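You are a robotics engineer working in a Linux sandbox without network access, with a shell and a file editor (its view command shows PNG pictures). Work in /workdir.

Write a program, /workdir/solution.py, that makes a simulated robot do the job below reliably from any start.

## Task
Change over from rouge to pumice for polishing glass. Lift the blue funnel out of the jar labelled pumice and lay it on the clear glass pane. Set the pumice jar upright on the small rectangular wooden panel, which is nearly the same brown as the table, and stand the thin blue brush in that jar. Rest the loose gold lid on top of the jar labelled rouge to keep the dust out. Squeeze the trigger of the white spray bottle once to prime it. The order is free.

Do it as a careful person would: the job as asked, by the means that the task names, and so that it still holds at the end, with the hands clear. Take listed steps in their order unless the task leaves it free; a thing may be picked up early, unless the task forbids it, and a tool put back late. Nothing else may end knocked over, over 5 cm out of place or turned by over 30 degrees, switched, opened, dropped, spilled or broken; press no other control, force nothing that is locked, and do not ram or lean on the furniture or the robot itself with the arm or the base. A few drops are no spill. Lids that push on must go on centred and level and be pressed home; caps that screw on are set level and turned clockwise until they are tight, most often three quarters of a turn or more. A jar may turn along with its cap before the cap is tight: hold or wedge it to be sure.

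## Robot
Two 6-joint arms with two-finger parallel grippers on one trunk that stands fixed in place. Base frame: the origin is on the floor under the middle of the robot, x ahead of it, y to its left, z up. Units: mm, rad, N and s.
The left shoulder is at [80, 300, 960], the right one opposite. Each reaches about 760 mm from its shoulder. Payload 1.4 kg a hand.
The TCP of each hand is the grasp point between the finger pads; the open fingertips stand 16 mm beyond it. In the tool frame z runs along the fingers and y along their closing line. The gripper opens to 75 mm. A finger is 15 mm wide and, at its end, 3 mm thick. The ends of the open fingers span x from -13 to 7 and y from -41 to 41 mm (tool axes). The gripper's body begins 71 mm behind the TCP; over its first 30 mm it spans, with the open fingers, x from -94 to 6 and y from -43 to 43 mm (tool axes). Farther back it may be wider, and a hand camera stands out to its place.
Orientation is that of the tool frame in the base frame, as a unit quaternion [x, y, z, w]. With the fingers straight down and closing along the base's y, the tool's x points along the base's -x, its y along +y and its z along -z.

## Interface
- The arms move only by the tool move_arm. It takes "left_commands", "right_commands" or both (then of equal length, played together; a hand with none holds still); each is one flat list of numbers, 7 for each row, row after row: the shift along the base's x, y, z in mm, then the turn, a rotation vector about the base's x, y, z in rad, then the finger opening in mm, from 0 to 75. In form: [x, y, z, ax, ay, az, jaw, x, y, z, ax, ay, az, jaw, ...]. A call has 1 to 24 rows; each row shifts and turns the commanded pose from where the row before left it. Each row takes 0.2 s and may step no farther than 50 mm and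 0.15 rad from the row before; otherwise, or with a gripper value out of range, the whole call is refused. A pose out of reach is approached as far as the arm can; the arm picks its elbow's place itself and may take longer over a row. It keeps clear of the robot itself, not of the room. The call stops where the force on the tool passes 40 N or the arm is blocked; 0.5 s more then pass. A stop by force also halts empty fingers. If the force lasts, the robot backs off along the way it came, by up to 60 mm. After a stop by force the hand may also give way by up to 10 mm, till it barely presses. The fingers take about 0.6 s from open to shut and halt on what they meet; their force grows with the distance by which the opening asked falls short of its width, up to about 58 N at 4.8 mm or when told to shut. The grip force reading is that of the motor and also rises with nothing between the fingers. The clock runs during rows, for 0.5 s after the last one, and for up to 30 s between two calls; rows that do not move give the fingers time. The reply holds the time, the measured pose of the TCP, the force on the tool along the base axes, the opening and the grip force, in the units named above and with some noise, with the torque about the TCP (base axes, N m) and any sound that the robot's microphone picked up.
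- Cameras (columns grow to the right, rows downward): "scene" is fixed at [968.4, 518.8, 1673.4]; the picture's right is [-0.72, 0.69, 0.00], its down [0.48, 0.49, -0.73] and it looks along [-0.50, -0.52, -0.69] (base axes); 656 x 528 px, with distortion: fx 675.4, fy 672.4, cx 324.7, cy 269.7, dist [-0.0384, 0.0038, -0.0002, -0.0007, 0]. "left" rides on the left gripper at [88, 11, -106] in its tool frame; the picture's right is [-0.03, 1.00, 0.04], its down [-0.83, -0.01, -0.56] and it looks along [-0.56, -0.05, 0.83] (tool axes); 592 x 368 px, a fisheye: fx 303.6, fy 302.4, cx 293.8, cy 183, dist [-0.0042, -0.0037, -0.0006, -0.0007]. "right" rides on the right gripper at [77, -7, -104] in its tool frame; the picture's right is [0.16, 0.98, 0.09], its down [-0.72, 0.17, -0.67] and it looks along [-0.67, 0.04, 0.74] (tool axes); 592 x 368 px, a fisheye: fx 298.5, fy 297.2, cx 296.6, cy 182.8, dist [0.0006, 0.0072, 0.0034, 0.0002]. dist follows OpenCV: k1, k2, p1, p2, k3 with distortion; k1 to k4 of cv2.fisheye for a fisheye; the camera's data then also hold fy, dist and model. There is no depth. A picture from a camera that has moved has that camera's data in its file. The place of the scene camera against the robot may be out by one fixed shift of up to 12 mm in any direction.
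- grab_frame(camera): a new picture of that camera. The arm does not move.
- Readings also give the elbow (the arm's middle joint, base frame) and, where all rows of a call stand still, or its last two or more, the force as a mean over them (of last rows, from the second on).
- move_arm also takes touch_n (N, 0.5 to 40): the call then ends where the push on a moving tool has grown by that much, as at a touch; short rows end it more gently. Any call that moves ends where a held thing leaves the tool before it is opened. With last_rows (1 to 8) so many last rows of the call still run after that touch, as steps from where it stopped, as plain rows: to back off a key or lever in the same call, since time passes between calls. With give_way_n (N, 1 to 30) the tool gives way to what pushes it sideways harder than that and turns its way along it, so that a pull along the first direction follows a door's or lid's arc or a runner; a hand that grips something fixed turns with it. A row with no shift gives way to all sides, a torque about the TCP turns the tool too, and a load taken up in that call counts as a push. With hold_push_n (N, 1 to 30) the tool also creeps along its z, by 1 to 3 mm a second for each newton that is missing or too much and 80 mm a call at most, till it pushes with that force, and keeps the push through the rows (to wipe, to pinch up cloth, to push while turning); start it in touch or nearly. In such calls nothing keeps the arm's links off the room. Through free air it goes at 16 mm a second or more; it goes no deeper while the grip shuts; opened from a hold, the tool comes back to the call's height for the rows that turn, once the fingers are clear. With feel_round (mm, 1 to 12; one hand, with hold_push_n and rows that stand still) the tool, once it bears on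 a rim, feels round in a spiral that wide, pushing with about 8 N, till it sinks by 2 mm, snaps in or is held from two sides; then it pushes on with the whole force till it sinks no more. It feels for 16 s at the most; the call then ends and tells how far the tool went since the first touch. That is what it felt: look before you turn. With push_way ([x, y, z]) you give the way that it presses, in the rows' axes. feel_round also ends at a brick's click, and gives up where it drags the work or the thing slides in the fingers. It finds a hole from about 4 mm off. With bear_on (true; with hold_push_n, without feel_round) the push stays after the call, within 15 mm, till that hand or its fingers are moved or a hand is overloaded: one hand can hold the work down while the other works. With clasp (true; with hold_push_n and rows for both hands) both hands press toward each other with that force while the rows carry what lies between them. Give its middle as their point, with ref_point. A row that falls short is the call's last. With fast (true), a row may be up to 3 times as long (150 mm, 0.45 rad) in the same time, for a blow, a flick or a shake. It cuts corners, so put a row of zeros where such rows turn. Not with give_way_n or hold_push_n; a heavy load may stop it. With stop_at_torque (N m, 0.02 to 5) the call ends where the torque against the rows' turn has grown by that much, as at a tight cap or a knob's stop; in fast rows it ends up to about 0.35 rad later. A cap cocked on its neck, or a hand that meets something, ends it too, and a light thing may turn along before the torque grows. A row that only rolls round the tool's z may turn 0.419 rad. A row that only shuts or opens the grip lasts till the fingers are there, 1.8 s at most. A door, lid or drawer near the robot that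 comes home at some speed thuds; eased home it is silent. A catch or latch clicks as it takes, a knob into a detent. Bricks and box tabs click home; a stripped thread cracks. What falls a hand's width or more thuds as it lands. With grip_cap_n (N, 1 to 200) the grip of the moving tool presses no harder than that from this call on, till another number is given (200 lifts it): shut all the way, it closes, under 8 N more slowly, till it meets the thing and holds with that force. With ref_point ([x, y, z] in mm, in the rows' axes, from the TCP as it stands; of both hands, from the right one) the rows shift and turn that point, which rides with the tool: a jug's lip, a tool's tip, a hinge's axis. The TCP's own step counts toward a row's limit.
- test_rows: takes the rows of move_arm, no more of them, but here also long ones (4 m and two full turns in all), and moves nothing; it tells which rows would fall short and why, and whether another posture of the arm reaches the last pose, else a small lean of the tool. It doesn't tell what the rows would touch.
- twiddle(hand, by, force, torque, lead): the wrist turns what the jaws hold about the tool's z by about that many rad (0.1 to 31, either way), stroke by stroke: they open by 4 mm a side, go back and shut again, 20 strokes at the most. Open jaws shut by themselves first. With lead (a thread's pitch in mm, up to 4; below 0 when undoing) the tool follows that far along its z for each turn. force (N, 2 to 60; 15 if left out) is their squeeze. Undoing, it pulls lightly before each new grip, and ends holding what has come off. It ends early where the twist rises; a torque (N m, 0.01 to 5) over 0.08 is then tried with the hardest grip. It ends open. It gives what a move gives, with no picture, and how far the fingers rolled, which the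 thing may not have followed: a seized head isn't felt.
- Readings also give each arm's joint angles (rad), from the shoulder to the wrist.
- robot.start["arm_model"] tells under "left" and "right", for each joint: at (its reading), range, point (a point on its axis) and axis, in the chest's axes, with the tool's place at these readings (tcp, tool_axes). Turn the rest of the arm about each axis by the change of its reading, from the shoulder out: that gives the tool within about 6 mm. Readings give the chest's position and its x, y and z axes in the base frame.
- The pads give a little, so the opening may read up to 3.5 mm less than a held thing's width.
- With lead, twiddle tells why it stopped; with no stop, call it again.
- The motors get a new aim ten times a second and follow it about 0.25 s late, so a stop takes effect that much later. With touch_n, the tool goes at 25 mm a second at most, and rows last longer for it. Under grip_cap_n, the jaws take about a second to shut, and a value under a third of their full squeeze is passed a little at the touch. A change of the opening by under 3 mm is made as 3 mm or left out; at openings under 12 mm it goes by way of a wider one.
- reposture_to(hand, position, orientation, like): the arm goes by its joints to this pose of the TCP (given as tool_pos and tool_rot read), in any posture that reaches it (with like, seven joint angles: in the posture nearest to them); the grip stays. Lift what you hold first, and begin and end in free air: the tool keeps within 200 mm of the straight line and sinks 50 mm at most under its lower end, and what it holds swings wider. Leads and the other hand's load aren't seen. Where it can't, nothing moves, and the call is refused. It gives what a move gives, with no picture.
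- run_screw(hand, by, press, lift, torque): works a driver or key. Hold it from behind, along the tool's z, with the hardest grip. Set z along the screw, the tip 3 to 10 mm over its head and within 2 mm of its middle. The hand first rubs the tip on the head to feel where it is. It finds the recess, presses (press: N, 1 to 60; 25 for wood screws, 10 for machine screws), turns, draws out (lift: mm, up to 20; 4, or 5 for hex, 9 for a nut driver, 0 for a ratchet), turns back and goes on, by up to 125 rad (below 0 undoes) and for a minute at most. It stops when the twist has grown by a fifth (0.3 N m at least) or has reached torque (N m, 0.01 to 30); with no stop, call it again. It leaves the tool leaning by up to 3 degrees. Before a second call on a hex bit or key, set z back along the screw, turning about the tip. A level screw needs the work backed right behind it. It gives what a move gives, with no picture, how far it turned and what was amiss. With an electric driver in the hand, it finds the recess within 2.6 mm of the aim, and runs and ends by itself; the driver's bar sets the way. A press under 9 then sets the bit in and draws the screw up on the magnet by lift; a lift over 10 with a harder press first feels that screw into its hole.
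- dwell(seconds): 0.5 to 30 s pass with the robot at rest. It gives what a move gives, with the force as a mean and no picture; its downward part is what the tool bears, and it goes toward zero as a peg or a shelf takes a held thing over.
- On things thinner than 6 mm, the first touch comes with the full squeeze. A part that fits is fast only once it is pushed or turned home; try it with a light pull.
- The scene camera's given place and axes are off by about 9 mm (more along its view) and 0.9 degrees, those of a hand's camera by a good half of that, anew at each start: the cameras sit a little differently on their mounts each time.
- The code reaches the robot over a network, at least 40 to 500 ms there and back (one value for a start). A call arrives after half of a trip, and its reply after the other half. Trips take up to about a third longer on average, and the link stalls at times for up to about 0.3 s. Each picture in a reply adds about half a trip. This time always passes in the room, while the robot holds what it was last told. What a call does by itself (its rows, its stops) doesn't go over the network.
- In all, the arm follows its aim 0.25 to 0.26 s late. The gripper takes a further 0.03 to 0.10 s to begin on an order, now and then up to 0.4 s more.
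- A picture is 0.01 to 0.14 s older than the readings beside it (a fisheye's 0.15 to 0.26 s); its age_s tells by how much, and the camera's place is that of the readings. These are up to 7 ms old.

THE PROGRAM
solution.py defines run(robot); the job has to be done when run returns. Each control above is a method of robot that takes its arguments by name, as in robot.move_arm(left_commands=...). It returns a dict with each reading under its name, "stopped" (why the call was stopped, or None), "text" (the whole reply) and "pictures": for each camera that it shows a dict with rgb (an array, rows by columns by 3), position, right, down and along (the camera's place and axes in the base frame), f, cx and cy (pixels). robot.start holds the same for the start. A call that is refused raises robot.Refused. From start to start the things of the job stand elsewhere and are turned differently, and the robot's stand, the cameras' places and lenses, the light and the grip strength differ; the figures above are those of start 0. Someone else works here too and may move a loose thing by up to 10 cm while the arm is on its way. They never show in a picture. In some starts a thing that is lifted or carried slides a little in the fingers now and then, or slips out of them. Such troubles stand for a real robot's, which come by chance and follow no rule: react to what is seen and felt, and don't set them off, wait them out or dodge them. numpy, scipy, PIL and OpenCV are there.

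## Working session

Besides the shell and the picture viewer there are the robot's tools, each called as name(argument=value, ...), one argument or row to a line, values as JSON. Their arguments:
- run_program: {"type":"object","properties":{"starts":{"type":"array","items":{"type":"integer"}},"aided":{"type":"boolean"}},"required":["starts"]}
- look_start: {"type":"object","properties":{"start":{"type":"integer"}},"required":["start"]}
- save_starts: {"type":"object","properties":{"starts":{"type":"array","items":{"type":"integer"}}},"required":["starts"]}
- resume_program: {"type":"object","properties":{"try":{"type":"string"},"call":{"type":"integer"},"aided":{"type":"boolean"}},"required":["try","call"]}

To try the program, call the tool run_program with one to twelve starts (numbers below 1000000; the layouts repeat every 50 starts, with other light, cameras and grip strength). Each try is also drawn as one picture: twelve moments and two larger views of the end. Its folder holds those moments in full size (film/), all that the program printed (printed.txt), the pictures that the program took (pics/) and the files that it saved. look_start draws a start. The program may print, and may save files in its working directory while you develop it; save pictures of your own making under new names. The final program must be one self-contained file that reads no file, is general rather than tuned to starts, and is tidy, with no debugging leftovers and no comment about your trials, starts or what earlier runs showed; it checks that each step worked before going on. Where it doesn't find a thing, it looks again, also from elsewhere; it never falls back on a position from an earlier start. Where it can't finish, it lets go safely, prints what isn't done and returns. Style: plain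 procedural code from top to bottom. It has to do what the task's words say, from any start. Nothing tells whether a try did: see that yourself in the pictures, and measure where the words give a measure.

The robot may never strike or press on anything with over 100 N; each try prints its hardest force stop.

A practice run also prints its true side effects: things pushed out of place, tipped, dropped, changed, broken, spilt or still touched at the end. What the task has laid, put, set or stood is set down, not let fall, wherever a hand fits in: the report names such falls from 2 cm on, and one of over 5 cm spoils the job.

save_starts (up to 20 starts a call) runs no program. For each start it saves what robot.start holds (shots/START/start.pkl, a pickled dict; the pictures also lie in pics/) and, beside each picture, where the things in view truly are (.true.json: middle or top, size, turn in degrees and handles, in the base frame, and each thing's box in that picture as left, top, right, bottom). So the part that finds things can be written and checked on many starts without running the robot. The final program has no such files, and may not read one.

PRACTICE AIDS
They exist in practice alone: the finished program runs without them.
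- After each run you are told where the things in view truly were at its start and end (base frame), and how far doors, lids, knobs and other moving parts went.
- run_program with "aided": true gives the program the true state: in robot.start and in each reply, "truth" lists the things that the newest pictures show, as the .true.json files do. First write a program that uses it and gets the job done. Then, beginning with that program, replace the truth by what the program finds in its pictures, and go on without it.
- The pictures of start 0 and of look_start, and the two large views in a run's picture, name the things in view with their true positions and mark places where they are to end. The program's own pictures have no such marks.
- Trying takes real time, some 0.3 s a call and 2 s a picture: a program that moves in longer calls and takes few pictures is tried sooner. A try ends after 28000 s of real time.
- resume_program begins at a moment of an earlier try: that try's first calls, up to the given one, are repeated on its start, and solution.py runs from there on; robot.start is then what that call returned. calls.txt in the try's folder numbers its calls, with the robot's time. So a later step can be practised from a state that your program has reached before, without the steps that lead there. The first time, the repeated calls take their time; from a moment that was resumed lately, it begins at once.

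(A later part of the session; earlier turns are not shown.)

```bash
cd /workdir; cat src/c_vision.py
```

```text
# ---------------------------------------------------------------- the estimate
# A thing has ten entries: its place, a small turn, its size and its nominal turn. They count from the table top,
# or from the tool while it is held. An arm's play has seven: the slack in its yaw, and a shift and a turn of the tool.
# The play changes with each move, so every recent picture keeps its own. A belief pairs all entries and their covariance.

ARM_DOUBT = np.r_[np.radians([0.5, 0.15, 0.35, 3, 2.1, 1.8, 0.25, 0.45, 1.6]), 3, 3, 3, np.radians([0.35, 0.35, 0.2])]
PLAY_DOUBT = np.array([0.003, 0.7, 0.7, 0.7, 0.0015, 0.0015, 0.0015])
RECENT = 20
DOUBTS = {'table': [20], 'scene': [8, 8, 11, 0.013, 0.013, 0.013], 'left arm': ARM_DOUBT, 'right arm': ARM_DOUBT,
          **{f'{key} play': PLAY_DOUBT for key in (*HANDS, *range(RECENT))},
          **{hand: [4.5, 4.5, 4.5, 0.006, 0.006, 0.006] for hand in HANDS}, **{name: [0] * 10 for name in SHAPES}}
ENDS = np.cumsum([len(doubt) for doubt in DOUBTS.values()])
ENTRIES = {key: np.arange(end - len(DOUBTS[key]), end) for key, end in zip(DOUBTS, ENDS)}
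USUAL_SAG = np.radians([0.35, 0.25, 1.5])
TABLE_UNDER_CHEST = 80
SEEN = 0.4
FLAT = ('pane', 'panel')
LYING = pose(4.7 * UP, (0, np.pi / 2, 0))
FIRST_RESTS = {'funnel': pose(25 * UP), 'brush': LYING}
LOOSE_RESTS = {'funnel': [pose(2 * UP), pose(55.2 * UP, (0, 1.983, 0))], 'brush': [LYING],
               'lid': [pose()], 'pumice jar': [pose()]}
STACKED_RESTS = [('funnel', 'pumice jar', pose(25 * UP)), ('lid', 'rouge jar', pose(69 * UP)),
                 ('pumice jar', 'panel', pose(9 * UP)), ('brush', 'pumice jar', pose((25, 0, 114), (0, 0.445, 0))),
                 ('brush', 'pumice jar', pose((25, 0, 114), (0, 0.445 - np.pi, 0)))]
HEADINGS = {'bottle': np.arange(0, 360, 18), 'brush': np.arange(0, 360, 5),
            'pane': np.arange(0, 180, 6), 'panel': np.arange(0, 180, 6)}


def first_belief(chest):
    x = np.zeros(ENDS[-1])
    x[0] = chest[2] - TABLE_UNDER_CHEST
    for hand in HANDS:
        x[ENTRIES[hand + ' arm'][6:9]] = USUAL_SAG
    return x, np.diag(np.concatenate(list(DOUBTS.values())) ** 2)


def believe(belief, name, place, doubt):
    """The belief with one thing put anew at a place."""
    x, cov, at = belief[0].copy(), belief[1].copy(), ENTRIES[name]
    x[at] = np.r_[place[:3, 3], 0, 0, 0, 0, Rotation.from_matrix(place[:3, :3]).as_rotvec()]
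    cov[at] = cov[:, at] = 0
    cov[at[:7], at[:7]] = np.r_[doubt, 0.012] ** 2
    return x, cov


def loosen(w, name, doubt):
    at = ENTRIES[name][:len(doubt)]
    w.belief[1][at, at] += np.square(doubt)


def stir_play(w, hand, distance):
    """Forgets the more of an arm's play the farther it has moved."""
    (x, cov), at, kept = w.belief, ENTRIES[w.plays[hand]], np.exp(-(1 + distance) / 25)
    x[at] *= kept
    cov[at] *= kept
    cov[:, at] *= kept
    cov[at, at] += (1 - kept ** 2) * PLAY_DOUBT ** 2


def keep_play(w, hand):
    """Copies an arm's present play for a picture. Gives the key of the copy."""
    w.pictures_taken += 1
    key = f'{w.pictures_taken % RECENT} play'
    (x, cov), copy, present = w.belief, ENTRIES[key], ENTRIES[w.plays[hand]]
    x[copy] = x[present]
    cov[copy] = cov[present]
    cov[:, copy] = cov[:, present]
    return key


def true_tool(w, x, hand, joints, play=np.zeros(7)):
    offsets, foot = arm_errors(w.arms[hand], x[ENTRIES[hand + ' arm']], joints)
    offsets[0] += play[0]
    return foot @ forward(w.arms[hand], joints + offsets) @ pose(play[1:4], play[4:])


def own_place(x, name):
    entries = x[ENTRIES[name]]
    return pose(entries[:3], entries[3:6]) @ pose(turn=entries[7:])


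def true_place(w, x, name, moment):
    """The pose of a thing or of a hand at the moment of a picture, or at present if the moment is w."""
    if name in HANDS:
        return true_tool(w, x, name, moment.joints[name], x[ENTRIES[moment.plays[name]]])
    if name in w.held:
        return true_place(w, x, w.held[name], moment) @ own_place(x, name)
    return pose(x[0] * UP) @ own_place(x, name)


def where(w, name):
    return true_place(w, w.belief[0], name, w)


def table_height(w):
    return w.belief[0][0]


def true_camera(w, x, picture):
    errors = x[ENTRIES[picture.camera]]
    mount = w.mounts[picture.camera] @ pose(errors[:3], errors[3:])
    return true_place(w, x, picture.camera, picture) @ mount if picture.camera in HANDS else mount


def seen_from(w, x, picture, name):
    """What takes the points of a thing to the camera's frame."""
    size = 1 if name in HANDS else 1 + x[ENTRIES[name][6]]
    return np.linalg.inv(true_camera(w, x, picture)) @ true_place(w, x, name, picture) * [size, size, size, 1]


def arm_balls(w, hand, joints, gap):
    """Balls (x, y, z, radius) that cover a hand and its arm. The first six cover the ends of the fingers."""
    balls = np.array([[x, side * (gap / 2 + y), z, radius] for x, y, z, radius in [
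        (-2, 2, 8, 8), (-3, 3, -6, 10), (-16, 3, -8, 8), (-5, 6, -24, 13), (-24, 6, -26, 11), (-7, 11, -50, 17),
        (-36, 10, -52, 17), (-62, 8, -66, 15), (-82, 6, -74, 16)] for side in (-1, 1)]
        + [[-44, 0, -100, 44], [-44, 0, -130, 34], [-44, 0, -165, 36], [-10, 38, -80, 20], [-10, -38, -80, 20],
           [-10, 0, -82, 19], [-76, 38, -80, 20], [-76, -38, -80, 20], [55, 0, -112, 14], [25, 0, -116, 14],
           [*carry(w.mounts[hand], [0, 0, -8]), 19]])
    tool = true_tool(w, w.belief[0], hand, joints)
    balls[:, :3] = carry(tool, balls[:, :3])
    elbow, fore, wrist = skeleton(w.arms[hand], joints)
    motor = wrist + 62 * np.cross(unit(wrist - fore), [-np.sin(joints[0]), np.cos(joints[0]), 0])
    return np.r_[balls, np.c_[np.r_[[motor], np.linspace(fore, elbow, 5)], np.full(6, 42)]]


# ---------------------------------------------------------------- pictures

def given_camera(data):
    camera = pose(data['position'])
    camera[:3, :3] = Rotation.from_matrix(np.c_[data['right'], data['down'], data['along']]).as_matrix()
    return camera


def take_picture(w, camera, reply=None):
    data = (reply or w.robot.grab_frame(camera=camera))['pictures'][camera]
    plays = dict(w.plays)
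    if camera in HANDS:
        w.joints[camera] = inverse(w.arms[camera], given_camera(data) @ np.linalg.inv(w.mounts[camera]))
        plays[camera] = keep_play(w, camera)
    rgb = cv2.GaussianBlur(np.float32(data['rgb']), (0, 0), 0.6)
    channels = np.dstack([1.3 * np.log(rgb @ np.float32([0.3, 0.59, 0.11]) + 40), np.diff(np.log(rgb + 14))])
    return SimpleNamespace(camera=camera, joints=dict(w.joints), plays=plays, gaps=dict(w.gaps),
                           channels=channels, maps={}, focal=np.float32([data['f'], data.get('fy', data['f'])]),
                           centre=np.float32([data['cx'], data['cy']]), last=np.array(rgb.shape[1::-1]) - 1,
                           dist=np.float32(data.get('dist', [0] * 5)), fisheye=data.get('model') == 'fisheye')


def project(picture, points):
    """Pixels of points that are given in the camera's frame."""
    x, y, z, k = points[..., 0], points[..., 1], points[..., 2], picture.dist
    if picture.fisheye:
        r = np.sqrt(x * x + y * y) + 1e-6
        angle = np.arctan2(r, z)
        s = angle * angle
        scale = angle * (1 + s * (k[0] + s * (k[1] + s * (k[2] + s * k[3]))) * (s < 2)) / r
        x, y = x * scale, y * scale
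    else:
        x, y = np.clip(x / np.maximum(z, 1), -1, 1), np.clip(y / np.maximum(z, 1), -1, 1)
        s = x * x + y * y
        scale = 1 + s * (k[0] + s * (k[1] + s * k[4])) + 2 * (k[2] * y + k[3] * x)
        x, y = x * scale + k[3] * s, y * scale + k[2] * s
    return np.stack([x * picture.focal[0] + picture.centre[0], y * picture.focal[1] + picture.centre[1]], -1)


def nearest_pixel(picture, pixels):
    return tuple(np.clip(pixels[..., i] + 0.5, 0, picture.last[i]).astype(np.int32) for i in (1, 0))


def hidden_part(w, x, picture, name=None):
    """A mask of where the picture's rim, the robot or, given a thing's name, other things hide the view."""
    to_camera = np.linalg.inv(true_camera(w, x, picture))
    mask = np.pad(np.zeros(picture.last[::-1] - 3, np.uint8), 2, constant_values=1)
    clouds = []
    for hand in HANDS:
        if hand != picture.camera:
            balls = arm_balls(w, hand, picture.joints[hand], picture.gaps[hand])
            round_ = unit([p for p in product((-1, 0, 1), repeat=3) if any(p)])
            clouds += [carry(to_camera, ball[:3] + ball[3] * round_) for ball in balls]
        elif hand != name:
            finger = np.array([(7, 0, 17), (7, 4, 17), (-6, 0, 17), (-20, 0, 0), (9, 23, -50), (9, 24, -66),
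                               (-75, 0, -66), (-75, 24, -66), (9, 0, -66)]) + [0, picture.gaps[hand] / 2 + 0.5, 0]
            palm = list(product((8, -90), (-60, -30, 0, 30, 60), (-60, -100)))
            clouds += [carry(seen_from(w, x, picture, hand), part) for part in (finger, finger * [1, -1, 1], palm)]
    if name in SHAPES:
        views = {other: seen_from(w, x, picture, other) for other in {name, *w.known}}
        depths = {other: length(carry(view, SHAPES[other].middle)) + 1e4 * (other in (*FLAT, 'brush'))
                  for other, view in views.items()}
        clouds += [carry(views[other], part) for other in views for part in SHAPES[other].parts
                   if depths[other] < min(depths[name], 1e4)]
    for cloud in clouds:
        if cloud[:, 2].min() > 0:
            cv2.fillConvexPoly(mask, cv2.convexHull(np.int32(project(picture, cloud) + 0.5)), 1)
    return cv2.dilate(mask, np.ones((5, 5))) > 0


def outline(picture, edges, view, hidden=None):
    """The samples of a shape that show as edges, with their pixels and outward normals."""
    to_eye = np.linalg.inv(view)[:3, 3] - edges[:, :3]
    first, second = np.einsum('ij,ij->i', to_eye, edges[:, 6:9]) > 0, np.einsum('ij,ij->i', to_eye, edges[:, 9:12]) > 0
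    folds = first & second & (edges[:, 13] != UNSEEN)
    shown = folds | (first != second)
    edges, folds = edges[shown], folds[shown]
    outward = edges[:, 9:12] + np.where(folds, -1, 1)[:, None] * edges[:, 6:9]
    pixels, along, out = project(picture, carry(view, edges[:, :3] + np.array([0 * outward, edges[:, 3:6], outward]) / 10))
    normals = unit((along - pixels)[:, ::-1] * [1, -1])
    normals *= np.sign((normals * (out - pixels)).sum(1))[:, None]
    weights = np.minimum(10 * length(along - pixels), 6) / 6
    clear = np.ones(len(edges), bool) if hidden is None else ~hidden[nearest_pixel(picture, pixels)]
    return SimpleNamespace(points=edges[clear, :3], pixels=pixels[clear], normals=normals[clear], weights=weights[clear],
                           kinds=np.where(folds, edges[:, 13], edges[:, 12]).astype(int)[clear],
                           share=weights[clear].sum() / (weights.sum() + 1e-9))


def colour_fit(kinds, channels):
    return 0.3 + 0.7 / (1 + np.exp(-np.clip((kinds[..., 4:6] * channels[..., 1:]).sum(-1) + kinds[..., 6], -9, 9)))


def edge_maps(w, picture, kind):
    """For each of 16 directions, how strong an edge of this kind lies near each pixel."""
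    if kind not in picture.maps:
        gx, gy = (cv2.Sobel(picture.channels, -1, *order, scale=0.25) for order in ((1, 0), (0, 1)))
        light_x, light_y = gx[..., 0] * EDGE_KINDS[kind, 0], gy[..., 0] * EDGE_KINDS[kind, 0]
        tint_x, tint_y = gx @ EDGE_KINDS[kind, 1:4], gy @ EDGE_KINDS[kind, 1:4]
        colour = 255 * cv2.dilate(colour_fit(EDGE_KINDS[kind], picture.channels), np.ones((3, 3)))
        maps = []
        for c, s in np.float32([(np.cos(a), np.sin(a)) for a in np.arange(16) * np.pi / 8]):
            step = (np.abs(light_x * c + light_y * s) - np.abs(light_x * s - light_y * c)
                    - tint_x * c - tint_y * s - np.abs(tint_x * s - tint_y * c) / 2)
            step = np.maximum(step, 0) ** 2
            maps.append(cv2.blur(cv2.dilate(np.uint8(colour * step / (step + 0.01)), np.ones((5, 5))), (3, 3)))
        picture.maps[kind] = np.where(hidden_part(w, w.belief[0], picture), np.uint8(70), maps)
    return picture.maps[kind]


def match(w, picture, line, view, shifts, samples):
    """How well the outline lies on edges, from 0 to 1, for each shift of the thing in the camera's frame."""
    total = np.cumsum(line.weights)
    chosen = np.searchsorted(total, (np.arange(samples) + 0.5) / samples * total[-1])
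    points = np.float32(carry(view, line.points[chosen]))[:, None] + np.float32(shifts)
    rows, columns = nearest_pixel(picture, project(picture, points))
    directions = np.round(bearing(line.normals[chosen].T) * 8 / np.pi).astype(int) % 16
    score = np.zeros(len(shifts))
    for kind in set(line.kinds[chosen]):
        own = line.kinds[chosen] == kind
        score += edge_maps(w, picture, kind)[directions[own, None], rows[own], columns[own]].sum(0)
    return score / (255 * samples)


def nearest_edges(picture, line, reach):
    """How far along its normal the best edge lies from each sample of the outline, and how distinct it is."""
    steps = np.arange(-reach - 1, reach + 1.1, 0.5)
    across = (line.normals[:, ::-1] * [1, -1])[:, None]
    centres = line.pixels[:, None] + line.normals[:, None] * steps[:, None]
    values = sum(cv2.remap(picture.channels, np.float32(centres + side * across), None, cv2.INTER_LINEAR,
                           borderMode=cv2.BORDER_REPLICATE) for side in (-1.2, 0, 1.2)) / 3
    change, kinds = values[:, :-4] - values[:, 4:], EDGE_KINDS[line.kinds][:, None]
    edge = np.maximum(kinds[..., 0] * np.abs(change[..., 0]) + (kinds[..., 1:4] * change).sum(-1), 0)
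    before, here, after, steps = edge[:, :-2], edge[:, 1:-1], edge[:, 2:], steps[3:-3]
    peaks = here * ((here >= before) & (here > after))
    best = np.arange(len(edge)), (peaks / (peaks + 0.15) * np.exp(-(steps / reach) ** 2)).argmax(1)
    fine = np.clip((before - after)[best] / np.minimum((before - 2 * here + after)[best], -1e-6), -1, 1) / 4
    colour = colour_fit(kinds[:, 0], values[best])
    return steps[best[1]] + fine, colour * peaks[best] ** 2 / (peaks[best] ** 2 + 0.01)


def edge_equations(picture, line, view, reach):
    """Normal equations for the twelve numbers of the view, and the share of the outline that lies on edges."""
    offsets, distinct = nearest_edges(picture, line, reach)
    points = carry(view, line.points)
    slopes = ((project(picture, points + 0.01 * np.eye(3)[:, None]) - line.pixels) * line.normals).sum(-1).T * 100
    noise = np.hypot(0.8, EDGE_KINDS[line.kinds, 7] * length(slopes))
    scale = np.maximum(noise, reach / 3.5)
    weights = line.weights * distinct / (scale ** 2 + offsets ** 2)
    # The last four columns are errors of this one sighting: a shift of the thing and a swelling of its outline.
    rows = np.c_[(slopes[:, :, None] * np.c_[line.points, np.ones(len(points))][:, None]).reshape(-1, 12),
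                 slopes * (0.3 + 0.0012 * length(view[:3, 3])), np.full(len(points), 0.3)]
    matrix, vector = rows.T @ (rows * weights[:, None]), rows.T @ (offsets * weights)
    gain = matrix[:12, 12:] @ np.linalg.inv(matrix[12:, 12:] + np.eye(4))
    score = (line.weights * distinct) @ np.exp(-(offsets / noise) ** 2 / 4) / line.weights.sum()
    return matrix[:12, :12] - gain @ matrix[12:, :12], vector[:12] - gain @ vector[12:], score


def likely_shifts(w, picture, line, view, view_cov):
    """Searches as far as the thing's place is in doubt for the few shifts at which its outline matches best."""
    centre = np.kron(np.eye(3), np.r_[line.points.mean(0), 1])
    middle = carry(view, line.points.mean(0))
    cov = centre @ view_cov @ centre.T + np.eye(3) * (1.5 + 0.003 * length(middle)) ** 2
    axes = np.linalg.svd(middle[None])[2]
    motion = project(picture, carry(view, line.points) + axes[:, None]) - line.pixels
    steps = 1.5 / np.sqrt(np.mean((motion * line.normals).sum(-1) ** 2 + 0.1 * length(motion) ** 2, axis=1))
    counts = np.minimum(3.5 * np.sqrt(np.diag(axes @ cov @ axes.T)) / steps + 0.5, [12, 30, 30]).astype(int)
    shifts = (np.indices(2 * counts + 1).reshape(3, -1).T - counts) * steps @ axes
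    surprise = ((shifts @ np.linalg.inv(cov)) * shifts).sum(1)
    shifts, surprise = shifts[surprise < 16], surprise[surprise < 16]
    scores = match(w, picture, line, view, shifts, 70) - 0.006 * surprise
    enough, chosen = scores.max() - 0.12, []
    while len(chosen) < 4 and scores.max() > enough:
        chosen.append(shifts[scores.argmax()])
        scores[length((shifts - chosen[-1]) @ axes.T / steps) < 2.5] = -1
    return chosen


def sight(w, belief, picture, name):
    """Fits a thing, or a hand's own fingers, to a picture.

    Gives the belief after it, how well the outline matched and what share of the outline is in view.
    """
    prior, cov = belief
    edges = finger_edges(picture.gaps[name]) if name in HANDS else SHAPES[name].edges
    hidden = hidden_part(w, prior, picture, name)
    first_view = seen_from(w, prior, picture, name)
    line = outline(picture, edges, first_view, hidden)
    if line.share < 0.25 or len(line.points) < 12:
        return belief, 0, 0
    hands = {picture.camera, w.held.get(name)} & set(HANDS)
    keys = {'table', name, picture.camera, *(hand + ' arm' for hand in hands), *(picture.plays[hand] for hand in hands)}
    slopes = np.zeros((12, len(prior)))
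    for i in np.concatenate([ENTRIES[key] for key in keys]):
        nudged = prior + 1e-5 * (np.arange(len(prior)) == i)
        slopes[:, i] = (seen_from(w, nudged, picture, name) - first_view)[:3].ravel() * 1e5
    view_cov = slopes @ cov @ slopes.T
    best = belief, 0, line.share
    for shift in likely_shifts(w, picture, line, first_view, view_cov):
        x, expected, view = prior, first_view, pose(shift) @ first_view
        for reach in (7, 6, 5, 4, 3, 3, 3):
            line = outline(picture, edges, view, hidden)
            if line.share < 0.2 or len(line.points) < 10:
                break
            matrix, vector, score = edge_equations(picture, line, view, reach)
            damping = np.linalg.inv(np.eye(12) + matrix @ view_cov)
            pull = damping @ (vector + matrix @ ((view - expected)[:3].ravel() + slopes @ (x - prior)))
            x = prior + cov @ (slopes.T @ pull)
            view = expected = seen_from(w, x, picture, name)
        else:
            score -= 0.006 * max(pull @ view_cov @ pull - 6, 0)
            if score > best[1]:
                shrink = cov @ slopes.T @ damping @ matrix @ (slopes @ cov)
                best = (x, cov - (shrink + shrink.T) / 2), score, line.share
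    return best


def candidates(w, picture, name, rest, centre, radius):
    """The few places round a centre at which a thing, resting in a given way, best matches one picture."""
    to_camera = np.linalg.inv(true_camera(w, w.belief[0], picture)) @ pose(table_height(w) * UP)
    within = np.c_[(np.indices((14, 14)).reshape(2, -1).T - 6.5) * 5, np.zeros(196)]
    found = []
    for tile in product(np.arange(-10, 11) * 70, np.arange(-10, 11) * 70, [0]):
        spot = np.r_[centre[:2], 0] + tile
        from_arm = min(length((spot - arm.base)[:2]) for arm in w.arms.values())
        if length(tile) > radius or spot[0] < 280 or from_arm > (850 if name in (*FLAT, 'funnel') else 720):
            continue
        pixel = project(picture, carry(to_camera, spot + carry(rest, SHAPES[name].middle)))
        if np.any(np.abs(pixel - picture.centre) > picture.centre + 40):
            continue
        for heading in np.radians(headings(name, rest)):
            place = pose(spot, heading * UP) @ rest
            line = outline(picture, SHAPES[name].edges, to_camera @ place)
            if len(line.points):
                scores = match(w, picture, line, to_camera @ place, within @ to_camera[:3, :3].T, 45)
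                found.append((scores.max(), pose(within[scores.argmax()]) @ place))
    places = []
    for _, place in sorted(found, key=lambda entry: -entry[0]):
        if len(places) < 4 and all(length(difference(place, other) * [1, 1, 1, 15, 15, 15]) > 25 for other in places):
            places.append(place)
    return places


def rests(w, name, centre, radius):
    """The ways in which a thing may rest, each with the centre and the radius of the area where it may do so."""
    if name not in w.handled:
        return [(FIRST_RESTS.get(name, pose()), centre, radius)]
    return ([(rest, centre, radius) for rest in LOOSE_RESTS[name]]
            + [(rest, where(w, under)[:2, 3], 0) for thing, under, rest in STACKED_RESTS
               if thing == name and under in w.known])


def headings(name, rest):
    return HEADINGS.get(name, [0] if abs(rest[2, 2]) > 0.99 else np.arange(0, 360, 10))


def weigh(w, belief, pictures, name):
    """Fits a thing to several pictures. Gives the belief after it and how far they speak for or against it."""
    support = 0
    for picture in pictures:
        fitted, score, share = sight(w, belief, picture, name)
        support += share * max(score - SEEN, -0.2)
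        if score > SEEN:
            belief = fitted
        if support < -0.25:
            break
    return belief, support


def locate(w, pictures, name, centre, radius, to_beat):
    """Searches pictures for a thing, and takes the best place if its support beats a given one. Gives the support."""
    best, best_support = None, to_beat
    twins = [where(w, other)[:2, 3] for other in w.known if other != name and SHAPES[other] is SHAPES[name]]
    for picture, (rest, *area) in product(pictures, rests(w, name, centre, radius)):
        lean, height = (0.04, 3) if name == 'funnel' or rest[2, 3] > 5 else (0.003, 0.3)
        doubt = [12, 12, height, lean, lean, 0.15 * (len(headings(name, rest)) > 1)]
        for place in candidates(w, picture, name, rest, *area):
            in_order = sorted(pictures, key=lambda other: other is not picture)
            belief, support = weigh(w, believe(w.belief, name, place, doubt), in_order, name)
            DEBUG('cand', name, belief, support)
            if support > best_support and all(length(own_place(belief[0], name)[:2, 3] - twin) > 40 for twin in twins):
                best, best_support = belief, support
    if best is None:
        return 0
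    w.belief = best
    w.known.add(name)
    return best_support
```

```bash
cd /workdir; cat src/d_motion.py src/e_look.py
```

```text
# ---------------------------------------------------------------- moving

PARKED = [0.55, -0.3, 1.25, 1.7, 0, 0]
LOW_CLUTTER = 25


def read_tool(reply, hand):
    return pose(reply[hand + '_tool_pos'], Rotation.from_quat(reply[hand + '_tool_rot']).as_rotvec())


def note_readings(w, reply):
    for hand in HANDS:
        w.joints[hand] = inverse(w.arms[hand], read_tool(reply, hand))
        w.gaps[hand] = reply[hand + '_finger_gap']


def follow(w, hand, aims, opening=None, pace=35, still=0, **options):
    """Leads a hand's commanded pose through the aims. Raises RuntimeError where the robot stops by itself."""
    if opening is not None:
        w.openings[hand] = opening
    rows = []
    for aim in aims:
        step = difference(w.aims[hand], aim)
        count = 1 + int(max(length(step[:3]), 250 * length(step[3:])) / pace)
        rows += [[*step / count, w.openings[hand]]] * count
        w.aims[hand] = aim
    rows += [[0, 0, 0, 0, 0, 0, w.openings[hand]]] * still
    for first in range(0, len(rows), 24):
        part = np.array(rows[first:first + 24], float)
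        reply = w.robot.move_arm(**{hand + '_commands': part.ravel().tolist()}, **options)
        note_readings(w, reply)
        stir_play(w, hand, length(part[:, :3]).sum())
        if reply['stopped']:
            w.aims[hand] = read_tool(reply, hand)
            raise RuntimeError(f'the {hand} arm stopped: {reply["stopped"]}')
    if length(difference(w.aims[hand], read_tool(reply, hand))[:3]) > 30:
        w.aims[hand] = read_tool(reply, hand)


def joints_for(w, hand, target):
    """The joint readings at which the hand truly is at the target."""
    arm, errors = w.arms[hand], w.belief[0][ENTRIES[hand + ' arm']]
    joints = inverse(arm, np.linalg.inv(arm_errors(arm, errors, np.zeros(6))[1]) @ target)
    return joints - arm_errors(arm, errors, joints)[0]


def nudge(w, hand, step, **options):
    """Shifts and turns a hand's commanded pose, no farther than the arm reaches."""
    arm = w.arms[hand]
    joints = np.clip(inverse(arm, advance(w.aims[hand], step)), arm.low - 0.015, arm.high + 0.015)
    follow(w, hand, [forward(arm, joints)], **{'pace': 16, **options})


def glide(w, hand, target, across=2.0, upward=3.0):
    """Goes straight to a target, and on until the soft arm is there within the given errors."""
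    for _ in range(10):
        error = difference(where(w, hand), target)
        if length(error[:2]) < across and abs(error[2]) < upward and length(error[3:]) < 0.03:
            return
        nudge(w, hand, error * (1 if length(error[:3]) > 4 else 0.8))
    DEBUG('glide short', hand, error)
    if length(difference(where(w, hand), target)[:3]) > across + upward + 5:
        raise RuntimeError(f'the {hand} hand does not get to its aim')


def lower(w, hand, target, beyond=3.0):
    """Sinks in short steps till something bears the hand or it is under the target. Gives the height that is left."""
    if where(w, hand)[2, 3] > target[2, 3] + 18:
        glide(w, hand, pose(11 * UP) @ target, 1.5, 5)
    heights = []
    for _ in range(16):
        error = difference(where(w, hand), target)
        heights.append(-error[2])
        if heights[-1] < -beyond or len(heights) > 3 + (heights[-1] > 3) and heights[-4] - heights[-1] < 2:
            break
        nudge(w, hand, np.r_[np.clip(0.6 * error[:2], -1.5, 1.5), -2.5, 0, 0, 0])
    DEBUG('lower', np.array(heights))
    return heights[-1]


def surroundings(w, hand, touched=()):
    """Search trees of what a hand has to keep clear of: of all of it, and of all but the things it is to touch."""
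    other = next(side for side in HANDS if side != hand)
    balls = arm_balls(w, other, w.joints[other], w.gaps[other])
    clouds = {name: carry(where(w, name), SHAPES[name].cloud) for name in w.known if w.held.get(name) != hand}
    clouds[other] = (balls[:, None, :3] + (balls[:, None, 3:] + 20) * np.r_[np.eye(3), -np.eye(3)]).reshape(-1, 3)
    return [cKDTree(np.concatenate([clouds[name] for name in clouds if name not in but])) for but in ((), touched)]


def load_of(w, hand):
    """Points of what a hand holds, in the tool's frame."""
    clouds = [carry(own_place(w.belief[0], name), SHAPES[name].cloud) for name in w.held if w.held[name] == hand]
    return clouds[0][::1 + len(clouds[0]) // 150] if clouds else np.zeros((0, 3))


def room(w, hand, joints, gap, trees, load, floor=0):
    """How far a hand, its arm and its load stay from the things and from a floor this high over the table."""
    balls = arm_balls(w, hand, joints, gap)
    points = carry(true_tool(w, w.belief[0], hand, joints), load)
    near = np.r_[balls[:10], np.c_[points, np.zeros(len(points))]]
    apart = [(tree.query(part[:, :3], distance_upper_bound=90)[0] - part[:, 3]).min()
             for tree, part in zip(trees, (balls[10:], near))]
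    lowest = balls[10:] if floor == 0 else np.r_[balls, near]
    return min(*apart, (lowest[:, 2] - lowest[:, 3]).min() - table_height(w) - floor)


def awkwardness(w, hand, poses, gap, trees, load):
    """What it costs a hand to take these poses: infinite if it can't, more where it is cramped or stretched."""
    arm, all_joints, cost = w.arms[hand], [], 0
    for target in poses:
        all_joints.append(joints_for(w, hand, target))
        if not within_reach(arm, all_joints[-1]):
            return np.inf
    for joints in all_joints:
        clear = room(w, hand, joints, gap, trees, load)
        if clear < 1:
            return np.inf
        to_limits = np.minimum(joints - arm.low, arm.high - joints) / [0.1, 0.1, 0.75, 0.1, 0.1, 0.1]
        cost = max(cost, 3 * max(1 - clear / 25, 0) ** 2 + 2 * (np.maximum(1 - to_limits, 0) ** 2).sum())
    return cost


def raised(arm, joints, back, fold):
    """The joints with the shoulder drawn back and the elbow folded, the hand sloping as before where it can."""
    return np.clip(joints + [0, -back, fold, back - fold, 0, 0], np.maximum(arm.low, [-9, -0.45, 0.2, -9, -9, -9]),
                   arm.high - 0.03)


def travel(w, hand, goal, opening=None):
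    """Goes to the goal joints by a way that keeps clear of the things. Tells whether there is one."""
    arm, start = w.arms[hand], np.clip(w.joints[hand], w.arms[hand].low, w.arms[hand].high)
    trees, load, gap = surroundings(w, hand), load_of(w, hand), max(w.gaps[hand], opening or 0)
    routes = [[start, goal]]
    for lift in product((0.1, 0.2, 0.35, 0.55, 0.8, 1.1), (-0.4, 0, 0.3, 0.7)):
        first, middle, last = (raised(arm, joints, *lift) for joints in (start, (start + goal) / 2, goal))
        routes += [[start, *via, goal] for via in ([first], [middle], [last], [first, last])]
    if 'pumice jar' not in w.held:
        first, last = (np.r_[joints[0], PARKED[1:]] for joints in (start, goal))
        routes += [[start, *via, goal] for via in ([first], [last], [first, last])]
    needed = min(8, *(room(w, hand, joints, gap, trees, load, LOW_CLUTTER) - 2 for joints in (start, goal)))
    best, least = None, np.inf
    for route in routes:
        legs = length(np.diff(route, axis=0) * [500, 500, 350, 240, 170, 120])
        path = np.concatenate([np.linspace(a, b, int(leg / 22) + 2)[1:] for a, b, leg in zip(route, route[1:], legs)])
        cost = legs.sum()
        for joints in path:
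            if cost < least:
                clear = room(w, hand, joints, gap, trees, load, LOW_CLUTTER)
                cost += np.inf if clear < needed else 0.5 * max(28 - clear, 0) ** 2
        if cost < least:
            best, least = path, cost
    DEBUG('travel', hand, least)
    if best is not None:
        follow(w, hand, [forward(arm, joints) for joints in best], opening, still=1)
    return best is not None


def go_near(w, hand, target, opening=None):
    """Travels to a true pose, or glides there if it is close."""
    if length(difference(where(w, hand), target) * [1, 1, 1, 150, 150, 150]) < 20 and opening in (None, w.openings[hand]):
        glide(w, hand, target, 3, 5)
    elif not travel(w, hand, joints_for(w, hand, target), opening):
        raise RuntimeError(f'no clear way for the {hand} hand')


def mirrored(hand, joints):
    return np.array(joints) * [HANDS[hand], 1, 1, 1, HANDS[hand], HANDS[hand]]


def park(w, hand):
    goal = mirrored(hand, PARKED)
    if hand not in w.held.values() and np.abs(w.joints[hand] - goal).max() > 0.1:
        travel(w, hand, goal)


def make_way_for(w, hand):
    park(w, next(other for other in HANDS if other != hand))


# ---------------------------------------------------------------- looking

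DRAWN_IN_VIEWS = [([-0.1, -0.03, 1.27, 1.72, 0, 0], 75), ([-0.55, -0.12, 1.1, 1.72, 0, 0], 75)]
FARTHER_VIEWS = [([0.15, 0.38, 0.62, 1.72, 0, 1.2], 14), ([-0.75, 0.15, 0.8, 1.72, 0.2, -0.7], 14),
                 ([0.35, 0.1, 0.8, 1.72, 0, 0.5], 14), ([-0.35, 0.35, 0.5, 1.7, 0, 0], 75)]
TABLE_MIDDLE = np.array([580, 0])
GONE = -0.12


def pictures_from(w, views):
    """Takes each free hand to the views that it can get to, for a picture from each."""
    pictures = []
    for hand in HANDS:
        if hand not in w.held.values():
            for joints, opening in views:
                if travel(w, hand, mirrored(hand, joints), opening):
                    pictures.append(take_picture(w, hand))
            if views is not DRAWN_IN_VIEWS:
                park(w, hand)
    return pictures


def survey(w):
    """Finds how the cameras sit and where the things are: first the tall ones, from a safe distance."""
    pictures = [take_picture(w, 'scene', w.robot.start)]
    for hand in HANDS:
        nudge(w, hand, np.r_[max(table_height(w) + 130 - where(w, hand)[2, 3], 0) * UP, 0, 0, 0], pace=35)
    pictures = pictures_from(w, DRAWN_IN_VIEWS) + pictures
    for hand in HANDS:
        w.belief = weigh(w, w.belief, [picture for picture in pictures if picture.camera == hand], hand)[0]
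    for name in ('funnel', 'bottle'):
        locate(w, pictures, name, TABLE_MIDDLE, 700, 0.3)
    for views, to_beat in ((FARTHER_VIEWS[:1], 0.9), (FARTHER_VIEWS[1:], 0.4)):
        missing = [name for name in SHAPES if name not in {*w.known, 'pumice jar'}]
        if missing:
            more = pictures_from(w, views) + [take_picture(w, 'scene')]
            for name in sorted(w.known):
                w.belief = weigh(w, w.belief, more, name)[0]
            pictures += more
        for name in missing:
            support = locate(w, pictures, name, TABLE_MIDDLE, 700, to_beat)
            DEBUG('found', name, support)


def update(w, cameras, wanted=()):
    """Follows the things in new pictures, and searches round any that is wanted or seems gone. Gives their support."""
    pictures, supports = [take_picture(w, camera) for camera in cameras], {}
    for name in sorted(w.known, key=lambda name: (name in wanted, name in w.held, name)):
        if name in w.held:
            loosen(w, name, [2.5, 0.3, 2.5, 0.02, 0.08, 0.02])
        elif name in wanted:
            loosen(w, name, [1, 1])
        belief, support = weigh(w, w.belief, pictures, name)
        elsewhere = name not in w.held and (name in wanted or support < GONE) and locate(
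            w, pictures, name, where(w, name)[:2, 3], 110, max(support + 0.1 * len(pictures), 0.2))
        if not elsewhere and support > 0:
            w.belief = belief
        supports[name] = elsewhere or support
        DEBUG('update', name, support, elsewhere, wanted)
    DEBUG('updated', pictures)
    return supports


def search(w, name):
    """Looks for a thing that is not where it was: from the fixed camera and the hands, then from elsewhere."""
    last_place = where(w, name)[:2, 3]
    pictures = [take_picture(w, camera) for camera in ('scene', *HANDS)]
    for views, *area, to_beat in (((), last_place, 220, 0.45), (DRAWN_IN_VIEWS, TABLE_MIDDLE, 700, 0.7),
                                  (FARTHER_VIEWS, TABLE_MIDDLE, 700, 0.4)):
        if views:
            pictures += pictures_from(w, views) + [take_picture(w, 'scene')]
        support = locate(w, pictures, name, *area, to_beat)
        DEBUG('found', name, support)
        DEBUG('updated', pictures)
        if support:
            return
    raise RuntimeError(f'the {name} is not found')


def still_there(w, hand, name, tolerance=np.inf, enough=0.02):
    """Looks at a thing, first with a hand's camera. Tells whether it is within the tolerance of where it was."""
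    before = carry(where(w, name), SHAPES[name].middle)
    if update(w, [hand], [name])[name] < enough and update(w, ['scene'], [name])[name] < 0.05:
        search(w, name)
    return length(carry(where(w, name), SHAPES[name].middle) - before) < tolerance
```

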